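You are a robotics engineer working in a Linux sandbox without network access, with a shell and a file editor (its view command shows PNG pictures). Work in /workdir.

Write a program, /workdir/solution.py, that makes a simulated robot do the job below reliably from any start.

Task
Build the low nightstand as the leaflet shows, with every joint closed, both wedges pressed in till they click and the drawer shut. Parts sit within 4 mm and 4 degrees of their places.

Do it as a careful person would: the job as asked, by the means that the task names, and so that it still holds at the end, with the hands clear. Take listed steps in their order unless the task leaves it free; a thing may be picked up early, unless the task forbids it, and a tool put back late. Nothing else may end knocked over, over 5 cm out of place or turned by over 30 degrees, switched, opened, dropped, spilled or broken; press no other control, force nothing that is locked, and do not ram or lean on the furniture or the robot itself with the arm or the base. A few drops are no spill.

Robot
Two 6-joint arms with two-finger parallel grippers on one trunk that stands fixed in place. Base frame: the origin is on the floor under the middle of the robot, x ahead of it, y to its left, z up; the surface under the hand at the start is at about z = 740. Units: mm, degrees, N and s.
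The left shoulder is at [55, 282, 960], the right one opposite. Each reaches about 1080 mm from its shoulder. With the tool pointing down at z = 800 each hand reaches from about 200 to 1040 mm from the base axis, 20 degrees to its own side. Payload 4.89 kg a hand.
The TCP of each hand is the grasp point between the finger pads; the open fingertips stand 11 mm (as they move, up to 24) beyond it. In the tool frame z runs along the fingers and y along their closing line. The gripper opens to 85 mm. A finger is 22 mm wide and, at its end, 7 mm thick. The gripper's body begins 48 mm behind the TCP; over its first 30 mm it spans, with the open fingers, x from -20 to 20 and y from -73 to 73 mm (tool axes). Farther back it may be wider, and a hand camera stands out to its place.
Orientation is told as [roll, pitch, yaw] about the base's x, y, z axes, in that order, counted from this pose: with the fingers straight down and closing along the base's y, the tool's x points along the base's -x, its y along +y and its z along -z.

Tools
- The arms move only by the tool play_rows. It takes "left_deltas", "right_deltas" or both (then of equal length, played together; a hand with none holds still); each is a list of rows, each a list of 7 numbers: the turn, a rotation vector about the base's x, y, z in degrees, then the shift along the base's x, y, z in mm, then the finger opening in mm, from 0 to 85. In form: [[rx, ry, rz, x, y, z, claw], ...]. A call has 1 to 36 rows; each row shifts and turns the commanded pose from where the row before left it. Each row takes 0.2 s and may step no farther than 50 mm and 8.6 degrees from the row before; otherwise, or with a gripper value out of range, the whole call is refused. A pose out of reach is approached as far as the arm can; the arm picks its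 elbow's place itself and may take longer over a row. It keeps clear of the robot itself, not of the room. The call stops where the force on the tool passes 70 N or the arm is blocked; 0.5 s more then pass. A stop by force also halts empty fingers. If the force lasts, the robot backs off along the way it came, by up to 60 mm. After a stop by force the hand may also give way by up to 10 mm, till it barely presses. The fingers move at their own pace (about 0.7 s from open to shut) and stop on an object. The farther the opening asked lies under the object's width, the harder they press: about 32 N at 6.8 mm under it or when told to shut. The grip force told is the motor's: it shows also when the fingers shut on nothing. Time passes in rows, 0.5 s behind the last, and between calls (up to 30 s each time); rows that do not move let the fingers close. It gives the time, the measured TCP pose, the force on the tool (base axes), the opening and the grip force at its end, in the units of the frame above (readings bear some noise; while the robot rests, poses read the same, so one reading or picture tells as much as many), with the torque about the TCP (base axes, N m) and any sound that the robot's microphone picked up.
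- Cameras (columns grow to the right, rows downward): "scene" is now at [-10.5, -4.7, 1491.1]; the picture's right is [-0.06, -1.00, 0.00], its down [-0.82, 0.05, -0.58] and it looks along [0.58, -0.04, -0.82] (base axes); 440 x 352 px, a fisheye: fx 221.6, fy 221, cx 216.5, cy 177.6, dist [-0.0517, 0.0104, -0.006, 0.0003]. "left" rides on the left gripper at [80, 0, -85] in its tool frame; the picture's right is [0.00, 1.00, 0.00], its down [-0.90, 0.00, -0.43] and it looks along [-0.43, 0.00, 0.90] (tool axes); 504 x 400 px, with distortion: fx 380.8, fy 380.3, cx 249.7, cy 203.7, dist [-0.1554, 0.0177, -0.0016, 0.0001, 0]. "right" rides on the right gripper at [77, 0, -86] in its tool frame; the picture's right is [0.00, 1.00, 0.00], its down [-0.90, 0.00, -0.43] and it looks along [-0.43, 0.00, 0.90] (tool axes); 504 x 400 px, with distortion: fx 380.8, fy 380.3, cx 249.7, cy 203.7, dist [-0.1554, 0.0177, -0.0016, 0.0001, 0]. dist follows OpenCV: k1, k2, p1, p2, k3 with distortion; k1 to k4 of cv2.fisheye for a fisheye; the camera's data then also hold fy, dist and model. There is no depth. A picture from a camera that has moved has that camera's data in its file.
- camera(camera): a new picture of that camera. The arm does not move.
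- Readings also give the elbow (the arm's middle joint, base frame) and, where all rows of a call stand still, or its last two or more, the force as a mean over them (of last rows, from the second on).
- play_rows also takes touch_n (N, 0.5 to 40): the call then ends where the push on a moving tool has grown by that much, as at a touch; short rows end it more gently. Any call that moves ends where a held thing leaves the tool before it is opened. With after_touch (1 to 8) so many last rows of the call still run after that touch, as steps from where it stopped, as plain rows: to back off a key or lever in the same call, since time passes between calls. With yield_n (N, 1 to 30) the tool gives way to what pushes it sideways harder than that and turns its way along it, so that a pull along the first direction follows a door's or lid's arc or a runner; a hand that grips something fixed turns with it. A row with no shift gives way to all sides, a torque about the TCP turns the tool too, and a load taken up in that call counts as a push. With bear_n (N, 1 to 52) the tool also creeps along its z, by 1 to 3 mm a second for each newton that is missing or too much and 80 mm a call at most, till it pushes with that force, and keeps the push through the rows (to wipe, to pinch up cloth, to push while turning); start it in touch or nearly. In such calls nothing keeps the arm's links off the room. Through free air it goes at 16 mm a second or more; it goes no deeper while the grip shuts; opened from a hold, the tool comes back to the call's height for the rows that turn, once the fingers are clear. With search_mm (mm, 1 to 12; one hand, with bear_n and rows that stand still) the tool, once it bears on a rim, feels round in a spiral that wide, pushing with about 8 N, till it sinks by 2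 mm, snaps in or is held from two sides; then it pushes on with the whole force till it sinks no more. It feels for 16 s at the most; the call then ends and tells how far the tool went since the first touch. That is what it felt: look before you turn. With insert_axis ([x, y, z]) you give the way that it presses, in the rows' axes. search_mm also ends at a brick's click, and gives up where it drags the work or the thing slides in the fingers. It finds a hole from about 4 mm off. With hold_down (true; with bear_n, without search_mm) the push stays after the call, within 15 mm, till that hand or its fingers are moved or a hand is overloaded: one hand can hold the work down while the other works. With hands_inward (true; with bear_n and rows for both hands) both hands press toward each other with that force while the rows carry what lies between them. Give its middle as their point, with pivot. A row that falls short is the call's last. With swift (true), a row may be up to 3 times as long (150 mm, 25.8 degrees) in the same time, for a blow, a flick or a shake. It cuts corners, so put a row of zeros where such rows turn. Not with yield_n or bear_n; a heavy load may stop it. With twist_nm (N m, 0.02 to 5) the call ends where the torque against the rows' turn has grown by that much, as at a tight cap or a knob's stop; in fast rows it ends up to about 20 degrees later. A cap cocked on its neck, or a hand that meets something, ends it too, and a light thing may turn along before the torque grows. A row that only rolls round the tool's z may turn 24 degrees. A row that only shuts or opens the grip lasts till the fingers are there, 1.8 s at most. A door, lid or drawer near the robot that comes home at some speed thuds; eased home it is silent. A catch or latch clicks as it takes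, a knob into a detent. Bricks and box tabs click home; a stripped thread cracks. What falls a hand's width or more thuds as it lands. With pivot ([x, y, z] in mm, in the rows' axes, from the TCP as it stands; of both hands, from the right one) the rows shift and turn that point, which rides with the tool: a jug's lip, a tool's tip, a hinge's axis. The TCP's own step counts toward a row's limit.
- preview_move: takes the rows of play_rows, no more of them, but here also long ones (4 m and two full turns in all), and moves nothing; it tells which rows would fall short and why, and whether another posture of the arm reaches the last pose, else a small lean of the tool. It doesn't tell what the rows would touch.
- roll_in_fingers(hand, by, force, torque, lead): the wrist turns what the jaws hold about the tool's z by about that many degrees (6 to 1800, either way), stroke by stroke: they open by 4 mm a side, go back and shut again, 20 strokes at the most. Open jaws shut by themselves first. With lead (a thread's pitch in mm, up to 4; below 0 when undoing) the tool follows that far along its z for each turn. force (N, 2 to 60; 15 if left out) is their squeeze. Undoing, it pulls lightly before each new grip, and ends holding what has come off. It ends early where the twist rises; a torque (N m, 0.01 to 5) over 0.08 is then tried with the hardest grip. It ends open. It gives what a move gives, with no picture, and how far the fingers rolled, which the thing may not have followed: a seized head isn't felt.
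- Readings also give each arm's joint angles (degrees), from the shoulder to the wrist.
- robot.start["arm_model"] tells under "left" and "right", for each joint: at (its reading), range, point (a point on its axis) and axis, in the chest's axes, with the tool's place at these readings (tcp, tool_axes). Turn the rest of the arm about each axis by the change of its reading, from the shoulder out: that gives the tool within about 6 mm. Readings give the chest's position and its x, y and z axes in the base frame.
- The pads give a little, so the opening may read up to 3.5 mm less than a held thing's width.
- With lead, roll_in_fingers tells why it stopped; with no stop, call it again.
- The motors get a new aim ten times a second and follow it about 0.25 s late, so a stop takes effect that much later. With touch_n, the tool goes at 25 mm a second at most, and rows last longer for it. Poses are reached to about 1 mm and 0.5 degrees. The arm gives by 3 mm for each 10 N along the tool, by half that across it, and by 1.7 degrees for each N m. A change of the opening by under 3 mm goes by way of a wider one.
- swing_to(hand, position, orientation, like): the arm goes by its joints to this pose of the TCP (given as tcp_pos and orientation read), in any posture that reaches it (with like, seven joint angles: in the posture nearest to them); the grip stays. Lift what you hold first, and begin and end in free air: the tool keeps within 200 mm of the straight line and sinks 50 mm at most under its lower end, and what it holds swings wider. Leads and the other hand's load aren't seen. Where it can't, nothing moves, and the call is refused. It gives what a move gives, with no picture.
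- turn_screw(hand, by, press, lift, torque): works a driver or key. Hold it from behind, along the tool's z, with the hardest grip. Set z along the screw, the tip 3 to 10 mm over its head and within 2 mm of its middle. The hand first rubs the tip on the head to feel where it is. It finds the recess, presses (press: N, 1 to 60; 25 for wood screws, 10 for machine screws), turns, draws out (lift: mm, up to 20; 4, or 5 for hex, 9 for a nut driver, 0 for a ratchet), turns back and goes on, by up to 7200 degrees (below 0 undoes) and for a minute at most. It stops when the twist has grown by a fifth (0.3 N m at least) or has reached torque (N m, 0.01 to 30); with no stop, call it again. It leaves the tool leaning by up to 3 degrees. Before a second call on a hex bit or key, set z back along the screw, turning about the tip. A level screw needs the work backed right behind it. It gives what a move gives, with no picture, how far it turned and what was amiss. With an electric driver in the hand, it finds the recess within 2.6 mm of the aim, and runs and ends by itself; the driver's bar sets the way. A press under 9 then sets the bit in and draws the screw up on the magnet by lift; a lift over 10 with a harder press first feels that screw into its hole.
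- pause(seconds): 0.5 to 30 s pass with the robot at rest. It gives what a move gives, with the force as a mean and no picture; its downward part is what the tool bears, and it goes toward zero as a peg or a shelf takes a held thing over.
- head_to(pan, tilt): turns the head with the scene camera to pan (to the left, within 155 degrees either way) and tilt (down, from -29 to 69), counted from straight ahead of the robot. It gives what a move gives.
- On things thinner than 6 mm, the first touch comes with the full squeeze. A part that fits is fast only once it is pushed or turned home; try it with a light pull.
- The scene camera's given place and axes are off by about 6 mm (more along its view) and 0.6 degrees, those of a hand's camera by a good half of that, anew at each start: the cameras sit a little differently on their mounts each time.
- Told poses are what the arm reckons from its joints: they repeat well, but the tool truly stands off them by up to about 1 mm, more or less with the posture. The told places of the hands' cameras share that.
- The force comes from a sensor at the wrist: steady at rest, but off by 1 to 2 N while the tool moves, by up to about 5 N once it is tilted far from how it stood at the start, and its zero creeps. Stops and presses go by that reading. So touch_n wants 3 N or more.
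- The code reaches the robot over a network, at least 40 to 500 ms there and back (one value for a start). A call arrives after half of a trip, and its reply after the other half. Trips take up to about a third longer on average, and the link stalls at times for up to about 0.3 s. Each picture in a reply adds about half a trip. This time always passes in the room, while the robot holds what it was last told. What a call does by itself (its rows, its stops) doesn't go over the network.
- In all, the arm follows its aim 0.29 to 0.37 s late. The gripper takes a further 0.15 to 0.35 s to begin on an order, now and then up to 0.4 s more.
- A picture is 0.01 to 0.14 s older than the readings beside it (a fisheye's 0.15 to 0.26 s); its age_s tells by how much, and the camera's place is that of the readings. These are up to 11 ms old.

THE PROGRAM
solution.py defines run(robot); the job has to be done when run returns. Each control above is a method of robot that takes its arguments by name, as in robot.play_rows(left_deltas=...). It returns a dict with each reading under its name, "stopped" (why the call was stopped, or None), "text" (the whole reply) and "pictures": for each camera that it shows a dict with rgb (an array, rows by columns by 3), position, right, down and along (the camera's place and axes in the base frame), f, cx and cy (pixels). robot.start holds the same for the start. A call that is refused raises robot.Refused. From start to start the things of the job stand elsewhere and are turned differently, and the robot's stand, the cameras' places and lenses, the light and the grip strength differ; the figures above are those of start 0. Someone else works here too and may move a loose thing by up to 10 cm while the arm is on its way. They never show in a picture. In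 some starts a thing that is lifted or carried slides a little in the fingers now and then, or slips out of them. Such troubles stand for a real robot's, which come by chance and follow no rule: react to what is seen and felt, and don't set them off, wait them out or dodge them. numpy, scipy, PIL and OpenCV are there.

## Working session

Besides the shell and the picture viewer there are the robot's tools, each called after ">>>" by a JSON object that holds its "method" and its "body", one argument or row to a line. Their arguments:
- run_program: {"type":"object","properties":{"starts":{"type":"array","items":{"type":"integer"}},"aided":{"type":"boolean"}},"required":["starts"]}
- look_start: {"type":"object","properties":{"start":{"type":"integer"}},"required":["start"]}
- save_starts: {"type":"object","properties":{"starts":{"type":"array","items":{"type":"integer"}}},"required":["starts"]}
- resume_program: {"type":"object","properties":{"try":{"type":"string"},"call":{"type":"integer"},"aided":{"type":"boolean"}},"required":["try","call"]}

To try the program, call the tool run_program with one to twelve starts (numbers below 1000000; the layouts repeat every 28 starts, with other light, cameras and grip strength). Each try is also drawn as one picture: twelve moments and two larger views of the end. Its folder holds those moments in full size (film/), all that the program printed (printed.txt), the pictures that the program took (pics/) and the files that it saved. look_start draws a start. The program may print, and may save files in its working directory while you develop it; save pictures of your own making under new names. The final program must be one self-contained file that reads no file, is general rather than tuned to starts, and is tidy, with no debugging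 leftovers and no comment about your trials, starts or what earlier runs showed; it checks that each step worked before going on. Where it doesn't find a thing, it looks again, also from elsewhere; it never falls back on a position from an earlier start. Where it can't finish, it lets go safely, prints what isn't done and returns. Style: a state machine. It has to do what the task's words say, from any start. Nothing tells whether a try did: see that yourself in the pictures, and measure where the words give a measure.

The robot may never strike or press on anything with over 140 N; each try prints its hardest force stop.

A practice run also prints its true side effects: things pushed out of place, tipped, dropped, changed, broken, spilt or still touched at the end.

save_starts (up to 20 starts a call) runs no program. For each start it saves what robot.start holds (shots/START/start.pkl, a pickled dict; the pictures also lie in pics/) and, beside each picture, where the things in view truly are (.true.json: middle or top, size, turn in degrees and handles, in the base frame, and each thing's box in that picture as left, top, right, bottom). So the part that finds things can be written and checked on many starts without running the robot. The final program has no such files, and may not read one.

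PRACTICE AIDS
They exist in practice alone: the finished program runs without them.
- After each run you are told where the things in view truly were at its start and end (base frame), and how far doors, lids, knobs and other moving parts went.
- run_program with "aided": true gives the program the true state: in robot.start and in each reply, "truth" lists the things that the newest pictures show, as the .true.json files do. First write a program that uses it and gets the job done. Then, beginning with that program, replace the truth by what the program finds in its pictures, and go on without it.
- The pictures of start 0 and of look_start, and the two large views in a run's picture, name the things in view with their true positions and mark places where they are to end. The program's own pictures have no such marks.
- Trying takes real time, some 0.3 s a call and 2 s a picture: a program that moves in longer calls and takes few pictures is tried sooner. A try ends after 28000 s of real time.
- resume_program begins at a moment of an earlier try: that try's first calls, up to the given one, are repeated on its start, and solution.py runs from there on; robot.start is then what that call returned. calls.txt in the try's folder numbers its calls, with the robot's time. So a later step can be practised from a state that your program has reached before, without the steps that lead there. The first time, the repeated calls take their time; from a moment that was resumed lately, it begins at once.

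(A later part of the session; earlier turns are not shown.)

```bash
cd /workdir; cat src/a_geometry.py src/b_parts.py src/e_bench.py
```

```text
import collections
import contextlib
import copy
import enum
import functools
import itertools
import re

import cv2
import numpy as np
from scipy.optimize import least_squares
from scipy.sparse.csgraph import dijkstra
from scipy.spatial import ConvexHull
from scipy.spatial.transform import Rotation

# ---------------------------------------------------------------------------
# Frames (4 x 4 matrices; mm and degrees)
# ---------------------------------------------------------------------------
X, Y, Z = np.eye(3)
TOOL_DOWN = np.diag([-1.0, 1.0, -1.0])
inv = np.linalg.inv
norm = np.linalg.norm


def frame(rotation=None, origin=(0, 0, 0)):
    out = np.eye(4)
    if rotation is not None:
        out[:3, :3] = rotation
    out[:3, 3] = origin
    return out


def shift(x=0.0, y=0.0, z=0.0):
    return frame(None, (x, y, z))


def turn(vector):
    return Rotation.from_rotvec(np.array(vector, float), degrees=True).as_matrix()


def spin(axis, degrees):
    return frame(turn(np.asarray(axis) * degrees))


def turn_vector(rotation):
    return Rotation.from_matrix(rotation).as_rotvec(degrees=True)


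def small_move(six):
    """The frame, or frames, for a shift and a turn vector."""
    out = np.zeros(six.shape[:-1] + (4, 4))
    out[..., :3, :3], out[..., :3, 3], out[..., 3, 3] = turn(six[..., 3:]), six[..., :3], 1
    return out


def moved(pose, by):
    """The pose shifted along the axes that it is given in."""
    return frame(pose[:3, :3], pose[:3, 3] + by)


def place(pose, points):
    return np.asarray(points, float) @ pose[:3, :3].T + pose[:3, 3]


def unit(vector):
    return np.asarray(vector, float) / norm(vector)


def wrap(degrees):
    return (degrees + 180.0) % 360.0 - 180.0


def heading(pose):
    return np.degrees(np.arctan2(pose[1, 0], pose[0, 0]))


def gap(a, b):
    """Distance and angle between two poses."""
    return norm(a[:3, 3] - b[:3, 3]), norm(turn_vector(a[:3, :3] @ b[:3, :3].T))


def blend(a, b, share):
    rotation = turn(share * turn_vector(b[:3, :3] @ a[:3, :3].T)) @ a[:3, :3]
    return frame(rotation, a[:3, 3] + share * (b[:3, 3] - a[:3, 3]))


def tool_at(origin, lean=0.0, yaw=0.0, roll=0.0):
    """A tool that points down, is leant forward, then yawed, and is rolled about its own z."""
    return frame(turn(Z * yaw) @ turn(-Y * lean) @ TOOL_DOWN @ turn(Z * roll), origin)


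def tool_along(origin, pointing, camera_side):
    """A tool with its fingers along one direction and its camera toward another."""
    z = unit(pointing)
    x = unit(np.asarray(camera_side, float) - z * np.dot(camera_side, z))
    return frame(np.column_stack([x, np.cross(z, x), z]), origin)


# ---------------------------------------------------------------------------
# Shapes: boxes (x0, x1, y0, y1, z0, z1) with boxes cut out of them
# ---------------------------------------------------------------------------
class Shape:
    def __init__(self, solids, cuts=()):
        self.solids = np.sort(np.reshape(np.array(solids, float), (-1, 3, 2)), 2)
        self.cuts = np.sort(np.reshape(np.array(cuts, float), (-1, 3, 2)), 2)
        self.lines = [np.unique(np.concatenate([self.solids, self.cuts])[:, a]) for a in range(3)]
        self.boxes = self._merge(self._cells()) if len(cuts) else self.solids
        self.low, self.high = self.boxes[:, :, 0].min(0), self.boxes[:, :, 1].max(0)
        self.middle = (self.low + self.high) / 2
        self.corners = np.array([c for box in self.boxes for c in itertools.product(*box)])
        volumes = np.diff(self.boxes).prod((1, 2))
        self.volume, self.centroid = volumes.sum(), np.average(self.boxes.mean(2), 0, volumes)

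    def _cells(self):
        """Which cells of the grid of all box faces are filled."""
        middles = np.stack(np.meshgrid(*[(g[1:] + g[:-1]) / 2 for g in self.lines], indexing="ij"), -1)

        def within(boxes):
            cell = middles[..., None, :]
            return ((cell > boxes[:, :, 0]) & (cell < boxes[:, :, 1])).all(-1).any(-1)

        return within(self.solids) & ~within(self.cuts)

    def _merge(self, left):
        boxes = []
        while left.any():
            low = np.argwhere(left)[0]
            high = low + 1
            for axis in (2, 1, 0):
                while high[axis] < left.shape[axis]:
                    high[axis] += 1
                    if not left[tuple(map(slice, low, high))].all():
                        high[axis] -= 1
                        break
            left[tuple(map(slice, low, high))] = False
            boxes.append([(self.lines[a][low[a]], self.lines[a][high[a]]) for a in range(3)])
        return np.array(boxes)

    def edges(self):
        filled, edges = np.pad(self._cells(), 1), []
        for a in range(3):
            b, c = (a + 1) % 3, (a + 2) % 3
            cells = np.transpose(filled, (a, b, c)).astype(int)
            around = cells[:, 1:, 1:] + cells[:, :-1, 1:] + cells[:, 1:, :-1] + cells[:, :-1, :-1]
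            for j, k in np.ndindex(around.shape[1:]):
                steps = np.diff(around[:, j, k] % 2)
                for first, last in zip(np.flatnonzero(steps > 0), np.flatnonzero(steps < 0)):
                    edge = np.zeros((2, 3))
                    edge[:, a] = self.lines[a][[first, last]]
                    edge[:, b], edge[:, c] = self.lines[b][j], self.lines[c][k]
                    edges.append(edge)
        return np.array(edges)

    def rests(self):
        """The ways to lie on a level surface: (rotation, degrees of tilt that it takes to topple)."""
        rests = []
        for plane in np.unique(ConvexHull(self.corners).equations.round(5), axis=0):
            rotation = Rotation.align_vectors([-Z], [plane[:3]])[0].as_matrix()
            corners = (self.corners - self.centroid) @ rotation.T
            height = -corners[:, 2].min()
            foot = ConvexHull(corners[corners[:, 2] < 0.1 - height, :2])
            steadiness = np.degrees(np.arctan2(-foot.equations[:, 2].max(), height))
            if steadiness > 4:
                rests.append((rotation, steadiness))
        return sorted(rests, key=lambda rest: -rest[1])

    def lying(self, rotation, spot):
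        """The pose, so turned, that has its centroid over the spot and its lowest point at the spot's height."""
        pose = frame(rotation, spot - rotation @ self.centroid)
        pose[2, 3] = spot[2] - (self.corners @ rotation[2]).min()
        return pose

    def edge_points(self, spacing, margin=1.0):
        """Points along all edges, with the edges' directions and numbers."""
        points, directions, numbers = [], [], []
        for start, end in self.edges:
            length = norm(end - start)
            if length > 2 * margin + 1:
                count = max(1, round((length - 2 * margin) / spacing))
                along = margin + (np.arange(count) + 0.5) * (length - 2 * margin) / count
                points.append(start + np.outer(along / length, end - start))
                directions.append(np.tile((end - start) / length, (count, 1)))
                numbers += [len(points)] * count
        return np.concatenate(points), np.concatenate(directions), np.array(numbers)

    def distance(self, points):
        """Distance from points in the shape's frame; below 0 inside."""
        p = points[:, None, :]
        out = np.maximum(self.boxes[:, :, 0] - p, p - self.boxes[:, :, 1])
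        return (norm(np.maximum(out, 0), axis=2) + np.minimum(out.max(2), 0)).min(1)

    def hides(self, eye, points):
        """Which points lie behind the shape, seen from the eye (all in the shape's frame)."""
        rays = points - eye
        rays[np.abs(rays) < 1e-9] = 1e-9
        cuts = (self.boxes - eye[:, None])[None] / rays[:, None, :, None]
        enter = np.minimum(cuts[..., 0], cuts[..., 1]).max(2)
        leave = np.maximum(cuts[..., 0], cuts[..., 1]).min(2)
        length = norm(rays, axis=1)[:, None]
        return (((np.minimum(leave, 1) - enter) * length > 0.05) & (leave > 0)
                & ((1 - enter) * length > 0.6)).any(1)


class Tapered(Shape):
    """An upright plate that gets thinner along x from its top down to its foot."""

    def __init__(self, top, foot, width, height):
        super().__init__([(-across / 2, across / 2, -width / 2, width / 2, z, z + height / 3)
                          for across, z in np.linspace((foot, 0), (top, height), 3, False)])
        rings = np.array([[(x * across / 2, y * width / 2, z) for x, y in ((-1, -1), (1, -1), (1, 1), (-1, 1))]
                          for across, z in ((foot, 0), (top, height))])
        self.edges = np.vstack([rings.swapaxes(0, 1), *np.stack([rings, np.roll(rings, 1, 1)], 2)])


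def mirrored(boxes):
    return [(x0, x1, -y1, -y0, z0, z1) for x0, x1, y0, y1, z0, z1 in boxes]


class Solids:
    """Boxes with rounded edges, for collision checks. A leading array axis may count poses."""

    def __init__(self, centres, axes, halves, radii):
        count = centres.shape[:-1]
        self.centres, self.axes = centres, np.broadcast_to(axes, count + (3, 3))
        self.halves, self.radii = np.broadcast_to(halves, count + (3,)), np.broadcast_to(radii, count)

    @classmethod
    def of(cls, shape, poses):
        rotations = poses[..., None, :3, :3]
        centres = (rotations @ shape.boxes.mean(2)[..., None])[..., 0] + poses[..., None, :3, 3]
        return cls(centres, rotations, np.diff(shape.boxes)[..., 0] / 2, 0.0)

    @classmethod
    def rods(cls, starts, ends, radii):
        length = norm(ends - starts, axis=-1, keepdims=True)
        z = (ends - starts) / length
        x = np.cross(z, [0.31, 0.57, 0.76])
        x /= norm(x, axis=-1, keepdims=True)
        return cls((starts + ends) / 2, np.stack([x, np.cross(z, x), z], -1), length * Z / 2, np.array(radii))

    @classmethod
    def joined(cls, groups):
        axis = groups[0].radii.ndim - 1
        return cls(*[np.concatenate([getattr(group, name) for group in groups], axis)
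                     for name in ("centres", "axes", "halves", "radii")])

    def over(self, count):
        """The arrays with a leading axis of so many poses."""
        size = (count, self.radii.shape[-1])
        return [np.broadcast_to(a, size + tail) for a, tail in
                ((self.centres, (3,)), (self.axes, (3, 3)), (self.halves, (3,)), (self.radii, ()))]

    def clearance(self, other, cap):
        """For each pose the least gap to the other solids (by separating axes), up to the cap."""
        count = len(self.centres) if self.radii.ndim > 1 else 1
        arrays = self.over(count) + other.over(count)
        return np.concatenate([self._gaps(*[array[first:first + 100] for array in arrays], cap)
                               for first in range(0, count, 100)] or [[]])

    @staticmethod
    def _gaps(ca, ra, ha, sa, cb, rb, hb, sb, cap):
        """Takes the centres, axes, halves and radii of the solids a and b."""
        local = ((ca @ rb.swapaxes(1, 2).reshape(len(ca), 3, -1)).reshape(*sa.shape, -1, 3)
                 - np.einsum("njk,njkl->njl", cb, rb)[:, None])
        beyond = np.maximum(np.abs(local) - hb[:, None], 0)
        rough = np.sqrt(np.einsum("nijk,nijk->nij", beyond, beyond)) - (norm(ha, axis=-1) + sa)[:, :, None] - sb[:, None]
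        n, i, j = np.nonzero(rough < cap)
        out = np.full(len(ca), float(cap))
        if len(n):
            a, b = ra[n, i].swapaxes(1, 2), rb[n, j].swapaxes(1, 2)
            apart = ca[n, i] - cb[n, j]
            outside = (beyond[n, i, j] * np.sign(local[n, i, j]))[:, None]
            ways = np.concatenate([a, b, np.cross(a[:, :, None], b[:, None]).reshape(-1, 9, 3), outside @ b], 1)
            length = norm(ways, axis=2, keepdims=True)
            ways = np.where(length > 1e-6, ways / np.maximum(length, 1e-6), a[:, :1])
            gaps = (np.abs(ways @ apart[..., None]) - np.abs(ways @ ra[n, i]) @ ha[n, i, :, None]
                    - np.abs(ways @ rb[n, j]) @ hb[n, j, :, None])
            np.minimum.at(out, n, gaps.max((1, 2)) - sa[n, i] - sb[n, j])
        return out


# ---------------------------------------------------------------------------
# The parts, each in the axes of the finished nightstand: x to its back, y to its left, z up
# ---------------------------------------------------------------------------
BASE = Shape([(-125, 125, -150, 150, 0, 38)],
             [(102, 118, 123, 143, 3, 38), (102, 118, -143, -123, 3, 38), (-95, 125, -116, 116, 0, 16)])
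POST = Shape([(-15, 15, -17, 17, 0, 270), (-8, 8, -10, 10, -34, 298)],
             [(-4.4, 4.4, 10, 17, 0, 270), (-2.3, 2.3, -10, 10, 282, 298)])
BOARD = Shape([(-4, 4, -122, 122, 0, 90)])
ARM_SOLIDS = [(-216, 15, -17, 17, 0, 28), (-216, -15.2, -17, -1, -80, 0), (-211, -20, -1, 27, -10, 0),
              (-215, -20, -1, 33, -80, -73), (-215, -20, -1, 17.5, -73, -60)]
ARM_CUTS = [(-8.2, 8.2, -10.3, 10.3, 0, 28), (-140, -60, 9, 17, 0, 28)]
RIGHT_ARM = Shape(ARM_SOLIDS, ARM_CUTS)
LEFT_ARM = Shape(mirrored(ARM_SOLIDS), mirrored(ARM_CUTS))
WEDGE = Tapered(6, 2.8, 19, 34)
PANEL = Shape([(-114.5, 114.5, -114.5, 114.5, 0, 14), (-37, 37, 114.5, 122.5, 0, 14), (-37, 37, -122.5, -114.5, 0, 14)])
DRAWER = Shape([(-18, 0, -150, 150, 0, 99.5), (0, 195, -112.8, 112.8, 0, 52)], [(0, 187, -104.5, 104.5, 5, 52)])
WEDGE_BLOCK = Shape([(-20, 20, -60, 60, 0, 20)])
PANEL_SLOT = 75.0
RACK = Shape([(-70, 70, -100, 100, 0, 27)],
             [(-70, 70, y - 4.5, y + 4.5, 6, 27) for y in (-75, -25, 25)] + [(-70, 70, PANEL_SLOT - 7.5, PANEL_SLOT + 7.5, 6, 27)])
TABLE_Z = 740.0
TABLE = Shape([(690, 1400, -740, 553, TABLE_Z - 60, TABLE_Z)])
BACKDROP = Shape([(1175, 1400, -740, -100, TABLE_Z, 1150), (1350, 1400, -900, 900, TABLE_Z, 1800)])


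class Thing:
    """Something on the table, or in a hand, or seated in the base (its carrier)."""

    def __init__(self, name, shape, pose):
        self.name, self.shape, self.local, self.carrier = name, shape, pose, None
        self.rested = None                   # where it lay before it was picked up
        self.clamped = self.held_width = 0   # the width between the faces that are gripped, and the opening read

    @property
    def pose(self):
        return self.local if self.carrier is None else self.carrier.pose @ self.local

    @pose.setter
    def pose(self, pose):
        self.local = pose if self.carrier is None else inv(self.carrier.pose) @ pose

    @property
    def middle(self):
        return place(self.pose, self.shape.middle)

    @property
    def corners(self):
        return place(self.pose, self.shape.corners)

    def strayed(self, pose):
        """How far the corner has moved that has moved most since the thing had this pose."""
        return norm(self.corners - place(pose, self.shape.corners), axis=1).max()

    def pass_to(self, carrier):
        pose = self.pose
        self.carrier = carrier
        self.pose = pose


class Bench:
    """The robot's hands and what is known of the things before them."""

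    def __init__(self, robot):
        self.robot = robot
        self.left, self.right = self.hands = Hand(self, "left"), Hand(self, "right")
        self.furniture = [Thing("table", TABLE, np.eye(4)), Thing("backdrop", BACKDROP, np.eye(4))]
        self.things, self.base = [], None
        self.attempt, self.failed = None, []   # (hand, pose) at the start of the latest piece of work, and of failed ones
        self.clicks = 0

    def call(self, control, **arguments):
        try:
            reply = getattr(self.robot, control)(**arguments)
        except self.robot.Refused as refusal:
            raise Trouble(f"{control} was refused: {refusal}") from refusal
        self.clicks += bool(re.search("heard.*(click|snap)", reply["text"]))
        if "left_tcp_pos" in reply:
            for hand in self.hands:
                hand.read(reply)
        return reply

    def solids(self, without=()):
        return Solids.joined([Solids.of(thing.shape, thing.pose)
                              for thing in self.furniture + self.things if thing not in without])

    def loose(self, shape=None):
        """The parts that are not yet built in."""
        return [thing for thing in self.things if thing.shape not in (BASE, RACK, WEDGE_BLOCK)
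                and thing.carrier is not self.base and shape in (None, thing.shape)]
```

```bash
cd /workdir; cat src/f_finding.py src/i_handling.py
```

```text
# ---------------------------------------------------------------------------
# Finding the parts
# ---------------------------------------------------------------------------
OVERVIEWS = {   # where the hand cameras look: target, distance, elevation, azimuth
    "left": [((850, -60, 760), 360, 45, -20), ((880, 50, 770), 430, 55, -65), ((900, 150, 790), 430, 65, -10),
             ((900, 200, 800), 420, 40, -20), ((880, 380, 780), 400, 55, 65), ((920, 400, 780), 450, 65, 0)],
    "right": [((940, -110, 760), 450, 62, 15), ((900, -200, 760), 380, 55, 70), ((920, -350, 760), 430, 70, 0),
              ((920, -560, 760), 450, 68, 0), ((900, -480, 760), 380, 55, -70), ((920, -380, 760), 360, 35, -10)]}
UNSEEN = Shape([(700, 1200, -740, 553, TABLE_Z, 850), (770, 1030, 130, 370, TABLE_Z, 985)])
MIDDLE_ZONE, RIGHT_ZONE, LEFT_ZONE = ((880, -100), 190), ((930, -470), 240), ((910, 270), 240)
KIT = [   # name, shape, how it is laid out, how high above the table, and where it is looked for first
    ("wedge block", WEDGE_BLOCK, np.eye(3), 0, MIDDLE_ZONE),
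    ("left side arm", LEFT_ARM, turn(Y * 90) @ turn(Z * -90), 0, RIGHT_ZONE),
    ("right side arm", RIGHT_ARM, turn(Y * 90) @ turn(Z * 90), 0, RIGHT_ZONE),
    *[("post", POST, turn(Y * -90) @ turn(Z * 180), 0, RIGHT_ZONE)] * 2,
    ("top panel", PANEL, turn(X * 90) @ turn(Z * -90), 6, LEFT_ZONE),
    ("drawer", DRAWER, turn(Z * -90), 0, LEFT_ZONE),
    *[("back board", BOARD, turn(Z * 90), 6, LEFT_ZONE)] * 3]
WEDGE_SLOTS = shift(0, 30, 8), shift(0, -30, 8)
SOME_YAWS, ALL_YAWS = np.arange(-40, 41, 2), np.arange(0, 360, 3)


class Lost(Trouble):
    """A thing is not where it was thought to be."""

    def __init__(self, thing):
        super().__init__(thing)
        self.thing = thing

    def __str__(self):
        return f"the {self.thing.name} is not where it was"


def looking_at(hand, target, distance, elevation, azimuth):
    """The tool pose from which the hand's camera looks at the target."""
    tool = tool_at((0, 0, 0), 64.5 - elevation, azimuth)
    camera = tool @ hand.mount
    return moved(tool, np.array(target) - distance * camera[:3, 2] - camera[:3, 3])


def vantages(hand, target, distances, elevations=(12, 32, 52, 72)):
    """Free tool poses from which the hand's camera looks at the target."""
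    outward = np.degrees(np.arctan2(*(target - hand.arm.shoulder * hand.arm.mirror)[1::-1]))
    tools = np.array([looking_at(hand, target, distance, elevation, outward + azimuth)
                      for distance in distances for elevation in elevations for azimuth in range(-90, 91, 30)])
    return tools[hand.space().tool_clearance(tools) >= SAFE_GAP]


def look_into(question, hands, good_enough, most, distances=(210, 300, 420)):
    """Takes views from where they tell most, till the question's doubt is small enough or they add little."""
    views = []
    choices = [(hand, tool) for hand in hands if not hand.load for tool in vantages(hand, question.points.mean(0), distances)]
    while choices and len(views) < most and question.doubt() > good_enough:
        doubts = np.array([question.doubt(hand.view_from(tool)) for hand, tool in choices])
        best = int(np.argmin(doubts * [1 + gap(tool, hand.pose)[0] / 5000 for hand, tool in choices]))
        if doubts[best] > 0.9 * question.doubt():
            break
        hand, tool = choices.pop(best)
        try:
            if hand.other in hands:
                hand.other.park()
            hand.travel(tool)
        except NoWay:
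            continue
        views.append(hand.look())
        question.add(views[-1])
    return views


def confirm(views, thing, spread, guesses=(), enough=1.0):
    """Fits a thing to the views, which must show it."""
    before, held = thing.pose, isinstance(thing.carrier, Hand)
    count, share = refit(views, thing, spread, views[0].hand.bench.things, guesses, enough)
    if share < SHOWN and count >= FEW_POINTS or count < FEW_POINTS and not held:
        thing.pose = before
        raise Lost(thing)


def is_level(thing):
    """Whether a thing lies on a level surface."""
    heights = thing.corners[:, 2]
    return np.sum(heights < heights.min() + 0.7) >= 4


def confirm_all(views, spreads):
    """Fits several things to the views together; those that then show poorly are sought one by one.
    A part that is built in may show poorly if the base and all that it carries show well enough."""
    bench, before = views[0].hand.bench, {thing: thing.local for thing in spreads}
    fit(views, spreads, bench.things, (6, 4, 3, 2, 1.5))
    for _ in range(2):
        doubtful = [thing for thing in spreads if not shows(views, [thing], bench.things, WELL_SHOWN)]
        if not doubtful:
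            return
        for thing in doubtful:
            refit([view.settled() for view in views], thing, spreads[thing], bench.things, [thing.pose @ inv(thing.local) @ before[thing]])
        fit(views, spreads, bench.things, (3, 2, 1.5, 1.5))
    for thing in doubtful:
        if not shows(views, [thing], bench.things):
            thing.local = before[thing]
            if thing.carrier is not bench.base or not shows(views, whole(bench.base, bench.things), bench.things):
                raise Lost(thing)


def shows(views, members, things, least=SHOWN):
    """Whether the views show so large a share of the members' edges, or else cannot tell."""
    count, share = support(views, members, things)
    return share >= least or count < FEW_POINTS


def recognise(views, thing, others, zone, rests, yaws, least=SHOWN):
    """Searches the views for a thing that lies within the zone (middle, reach) in one of the ways (rotation,
    height of the surface). Gives it the best pose found, and tells whether that shows well enough."""
    shape, (middle, reach) = thing.shape, zone
    grid = np.array([(middle[0] + x * reach, middle[1] + y * reach, TABLE_Z) for x in (-0.7, 0, 0.7) for y in (-0.7, 0, 0.7)])
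    views = [view for view in views if view.sees(grid, []).sum() > 2]
    if not views:
        return False
    plan = Plan(views, middle, reach + norm(shape.high - shape.low) / 2 + 4, others)
    best, before = (0.0, None), thing.pose
    members = whole(thing, views[0].hand.bench.things)
    for rotation, surface in rests:
        for _, pose in plan.candidates(shape, rotation, surface, yaws, 4):
            thing.pose = pose
            fit(views, {thing: RESTING}, others + members, (5, 3, 2, 1.5))
            count, share = support(views, members, others + members)
            if share > least and count * (share - 0.45) > best[0] and not intrudes(thing, others):
                best = count * (share - 0.45), thing.pose
    thing.pose = before if best[1] is None else best[1]
    return best[1] is not None


def overview(bench):
    views = []
    for hand in [hand for hand in bench.hands if not hand.load]:
        for aim in OVERVIEWS[hand.side]:
            try:
                hand.travel(looking_at(hand, *aim), 85)
            except NoWay:
                continue
            views.append(hand.look())
        hand.park()
    return views


def calibrate(bench, views, things):
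    """Fits the things and the errors of the cameras' mounts to the views, from wide to fine, till these settle."""
    for _ in range(5):
        before = [hand.mount_error for hand in bench.hands]
        fit(views, dict.fromkeys(things, RESTING), things, (10, 8, 6, 6, 4, 3, 2, 1.5), True)
        if np.abs(np.subtract([hand.mount_error for hand in bench.hands], before)).max() < 0.3:
            break


def survey(bench):
    """Looks over the table, finds the kit on it, and learns from the base how the cameras sit."""
    bench.things = [Thing("unseen things", UNSEEN, np.eye(4))]
    views = overview(bench)
    bench.base = base = Thing("base", BASE, np.eye(4))
    views.sort(key=lambda view: norm(view.project(np.array([*MIDDLE_ZONE[0], TABLE_Z]))[0] - view.centre))
    if not any(recognise([view], base, [], MIDDLE_ZONE, [(np.eye(3), TABLE_Z)], SOME_YAWS) for view in views[:4]):
        raise Trouble("the base is not to be seen")
    things = [base]
    calibrate(bench, [view for view in views if view.sees(base.middle[None], [])[0]], things)
    fit(views, {}, [], (1,))
    for name, shape, rotation, height, zone in KIT:
        thing = Thing(name, shape, np.eye(4))
        if not (recognise(views, thing, things, zone, [(rotation, TABLE_Z + height)], SOME_YAWS)
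                or recognise_anywhere(views, thing, things)):
            raise Trouble(f"a {name} is not to be seen")
        things.append(thing)
    block, panel = [next(thing for thing in things if thing.shape is shape) for shape in (WEDGE_BLOCK, PANEL)]
    things += [Thing("wedge", WEDGE, block.pose @ slot) for slot in WEDGE_SLOTS]
    things.append(Thing("rack", RACK, shift(*panel.middle[:2], TABLE_Z) @ spin(Z, heading(panel.pose @ spin(Z, 90)))
                        @ shift(y=-PANEL_SLOT)))
    calibrate(bench, views, things)
    bench.things = things


def ways_to_lie(thing, others, zone):
    """The (rotation, surface) ways in which a thing may lie within the zone."""
    if thing.shape is BASE:
        return [(np.eye(3), TABLE_Z)]
    surfaces = [TABLE_Z] + [TABLE_Z + BASE.high[2] for other in others if other.shape is BASE
                            and norm(other.middle[:2] - zone[0]) < zone[1] + 150]
    return [(rotation, surface) for rotation, _ in thing.shape.rests for surface in surfaces]


def recognise_anywhere(views, thing, others):
    zones = [((x, y), 170) for x in (850, 1100) for y in range(-580, 500, 330)]
    return any(recognise(views, thing, others, zone, ways_to_lie(thing, others, zone), ALL_YAWS) for zone in zones)


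def look_around(bench, zone, others, count, taken=()):
    """Further views of a zone of the table, from as different sides as can be."""
    (x, y), reach = zone
    steps = np.linspace(-reach, reach, 7)
    grid = np.array([(x + dx, y + dy, TABLE_Z + 15) for dx in steps for dy in steps])
    screens, views = [(thing.shape, thing.pose) for thing in others], list(taken)
    choices = [(hand, tool, hand.view_from(tool)) for hand in bench.hands if not hand.load
               for tool in vantages(hand, np.array([x, y, TABLE_Z]), (340, 440), (40, 58, 76))]
    seen = {view: view.sees(grid, screens) for view in views + [choice[2] for choice in choices]}

    def gain(choice):
        unlike = min([norm(choice[2].pose[:3, 2] - view.pose[:3, 2]) for view in views] + [0.6])
        return (seen[choice[2]] / (1 + sum(seen[view] for view in views))).sum() * (0.3 + unlike)

    while choices and len(views) < len(taken) + count:
        hand, tool, _ = choices.pop(int(np.argmax([gain(choice) for choice in choices])))
        try:
            hand.other.park()
            hand.travel(tool, 85)
        except NoWay:
            continue
        views.append(hand.look())
        seen[views[-1]] = views[-1].sees(grid, screens)
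    return views


@contextlib.contextmanager
def keeping_off(bench, members, zone, top):
    """Takes for an obstacle, in place of some things, the whole zone in which they may be."""
    ((x, y), reach), known = zone, bench.things
    unseen = Shape([(x - reach, x + reach, y - reach, y + reach, TABLE_Z, top)])
    bench.things = [thing for thing in known if thing not in members] + [Thing("unseen things", unseen, np.eye(4))]
    try:
        yield
    finally:
        bench.things = known


def find_again(bench, thing, reach):
    """Looks for a thing about where it was last, and then all over the table."""
    members, spot, size = whole(thing, bench.things), thing.middle[:2], norm(thing.shape.high - thing.shape.low) / 2
    others, zone = [other for other in bench.things if other not in members], (spot, reach)
    rested = thing.pose = thing.pose if thing.rested is None else thing.rested
    lowest, top = thing.corners[:, 2].min(), max(member.corners[:, 2].max() for member in members) + 10
    with keeping_off(bench, members, (spot, reach + size), top):
        views = look_around(bench, (spot, reach + size / 2), others, 3)
    count, share = refit(views, thing, RESTING if is_level(thing) else ASKEW, bench.things) if views else (0, 0)
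    if count < 3 * FEW_POINTS or share < WELL_SHOWN:
        thing.pose = rested
        if not recognise(views, thing, others, zone, [(rested[:3, :3], lowest)], SOME_YAWS, FAIRLY_SHOWN):
            with keeping_off(bench, members, (spot, reach + size), top):
                views = look_around(bench, (spot, reach + size), others, 2, views)
            if not (recognise(views, thing, others, zone, ways_to_lie(thing, others, zone), ALL_YAWS)
                    or recognise_anywhere(views + overview(bench), thing, others)):
                raise Lost(thing)
    thing.rested = None


def find_in_hand(hand):
    """Looks for a part that may have swung round between the pads."""
    part, pivot = hand.load, pivot_of(hand.load)
    question = Question({part: UNSURE}, hand.bench.things, pivot[None, :3, 3])
    views = look_into(question, [hand.other], 0, 2, (450, 600)) + [hand.look()]
    confirm(views, part, HELD, [pivot @ spin(Y, angle) @ inv(pivot) @ part.pose for angle in range(10, 360, 10)])


def survey_base(bench, spread):
    """Finds the base and its posts from two sides."""
    base = bench.base
    posts = [thing for thing in bench.things if thing.carrier is base and thing.shape is POST]
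    views = look_into(Question({base: spread}, bench.things, base.corners), bench.hands, 0, 2, (380, 470))
    if not views:
        raise Lost(base)
    confirm(views, base, spread)
    fit(views, {base: SETTLED, **dict.fromkeys(posts, SEATED)}, bench.things)


# ---------------------------------------------------------------------------
# Picking up, putting down and passing on
# ---------------------------------------------------------------------------
def roomy_opening(hand, tool, width, without=()):
    """The widest of a few openings with which the fingers can go to the tool pose or leave it."""
    tools = [tool @ shift(z=-back) for back in (0, 15, 30)]
    for spare in (26, 16):
        obstacles = hand.bench.solids(without)
        if Space(hand.arm, obstacles, width + spare).tool_clearance(tools, 5).min() >= 3:
            return width + spare
    return width + FINGER_GAP


def come_before(hand, part, grasp, opening, spread):
    """Brings the hand to just short of a pose in the part's frame, and after a last look tells where that pose is."""
    before = part.pose
    hand.approach(before @ grasp @ shift(z=-BACK_OFF), opening)
    if not isinstance(part.carrier, Hand):
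        confirm([hand.look()], part, spread, enough=FAIRLY_SHOWN)
    tool = part.pose @ grasp
    distance, angle = gap(tool, before @ grasp)
    if distance > 14 or angle > 7:
        part.pose = before
        raise Lost(part)
    if distance > 3 or angle > 2:
        hand.glide(tool @ shift(z=-BACK_OFF), 8)
    return tool


def take(hand, part, grasp, width, spread=SETTLED):
    """Closes the hand on a part."""
    opening = roomy_opening(hand, part.pose @ grasp, width)
    hand.glide(come_before(hand, part, grasp, opening, spread), 8, touch_n=12)
    hand.grip(0)
    if not width - 4 < hand.width < width + 2.5:
        raise Trouble(f"the {hand.side} hand did not get hold of the {part.name}")
    part.clamped, part.held_width = width, hand.width


def attach(hand, part, grasp):
    """Notes that a part goes with the hand from now on; the pads have centred it and squared it up."""
    off = inv(hand.pose) @ part.pose @ grasp
    part.carrier, hand.load = hand, part
    part.local = small_move(np.append(off[:3, 3], turn_vector(off[:3, :3])) * (1, 0, 1, 0, 1, 0)) @ inv(grasp)


def pick_up(hand, part, grasp, width):
    take(hand, part, grasp, width, SETTLED if is_level(part) else ASKEW)
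    part.rested = part.pose
    attach(hand, part, grasp)
    hand.glide(moved(hand.pose, LIFT * Z), 8)
    check_hold(hand, True)


def check_hold(hand, doubted=False):
    """Looks how the part sits between the pads. The other hand's camera helps if the part shows poorly,
    or if its place is doubted and this hand's camera cannot settle that."""
    part, things, views, before = hand.load, hand.bench.things, [hand.look()], hand.load.pose
    question = Question({part: UNSURE}, things, place(part.pose, [part.shape.low, part.shape.high]), np.eye(3) / 6)
    if refit(views, part, HELD, things)[1] > FAIRLY_SHOWN and part.strayed(before) < 6:
        if not doubted:
            return views
        question.add(views[0])
    part.pose = before
    views += look_into(question, [hand.other], 1, 1, (330, 450, 600))
    confirm(views, part, HELD)
    return views


def let_go(hand, carrier=None):
    """Opens the hand and draws it back from the part."""
    part = hand.load
    part.pass_to(carrier)
    hand.load = None
    withdraw(hand, part.clamped)


def withdraw(hand, width):
    hand.grip(roomy_opening(hand, hand.pose, width))
    hand.glide(hand.pose @ shift(z=-BACK_OFF), 12)


def set_down(hand, pose):
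    part = hand.load
    hand.approach(hand.tool_for(moved(pose, LIFT * Z)))
    check_hold(hand)
    hand.glide(hand.tool_for(moved(pose, 12 * Z)), 8)
    if not hand.line(hand.tool_for(moved(pose, -8 * Z)), 3, touch_n=4):
        raise Trouble(f"the {part.name} met no surface")
    part.pose, part.rested = pose, None
    let_go(hand)
    confirm([hand.look()], part, SETTLED, enough=FAIRLY_SHOWN)


def lay_aside(hand):
    """Puts what the hand holds down on some free place."""
    if hand.load:
        transfer = Transfer(hand.bench, hand.load)
        costs, moves = transfer.regrasps(transfer.present(), transfer.any, kinds=[True])
        if moves:
            set_down(hand, moves[best_of(costs)].station)


def lower_and_let_go(hand):
    """Lowers what the hand holds onto whatever is under it."""
    if hand.load:
        hand.line(moved(hand.pose, (TABLE_Z - 5 - hand.load.corners[:, 2].min()) * Z), 5, touch_n=5)
        let_go(hand)


def hand_over(giver, pose, grasp, width):
    part, taker = giver.load, giver.other
    giver.approach(giver.tool_for(pose))
    check_hold(giver)
    given = part.clamped
    take(taker, part, grasp, width)
    giver.load = None
    attach(taker, part, grasp)
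    withdraw(giver, given)
    giver.park()
    check_hold(taker)


def slide(part, hand, tool, by):
    """Slides a part over the table under the fingertips."""
    hand.glide(come_before(hand, part, inv(part.pose) @ tool, 0, SETTLED), 10, touch_n=12)
    if not hand.line(moved(hand.pose, -24 * Z), 4, touch_n=12):
        raise Lost(part)
    before = hand.pose
    hand.line(moved(hand.pose, by), 8, bear_n=16 + DENSITY * part.shape.volume, insert_axis=[0, 0, -1])
    part.pose = moved(part.pose, (hand.pose - before)[:3, 3] * (1, 1, 0))
    hand.glide(moved(hand.pose, 15 * Z), 8)
    hand.glide(hand.pose @ shift(z=-BACK_OFF), 15)
    confirm([hand.look()], part, RESTING)


def tow(bench, post, path):
    """Draws the base along the path by one of its posts, with whatever lies on it."""
    base = bench.base
    riders = [part for part in bench.loose() if rides(part.pose, part.shape)]
    try:
        for part in riders:
            part.pass_to(base)
        hand, grasp, width, path = towing_hold(bench, post, path)
        take(hand, post, grasp, width, SEATED)
        hold = inv(post.pose) @ moved(hand.pose, 1.5 * Z)
        twists = [post.local @ spin(Z, TOWING_GIVE * np.tanh(torque / 60)) @ hold
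                  for torque in (0, *towing_torques(np.array(path), post)[1])]
        tools = [pose @ twist for pose, twist in zip(path, twists)]
        stopped = hand.follow(tools[1:], 7)
        reached = hand.pose @ inv(twists[-1])
        base.pose = shift(*reached[:2, 3], TABLE_Z) @ spin(Z, heading(reached))
    finally:
        for part in riders:
            part.pass_to(None)
    withdraw(hand, width)
    survey_base(bench, RESTING)
    if stopped:
        raise Trouble(f"towing the base was stopped: {stopped}")
```

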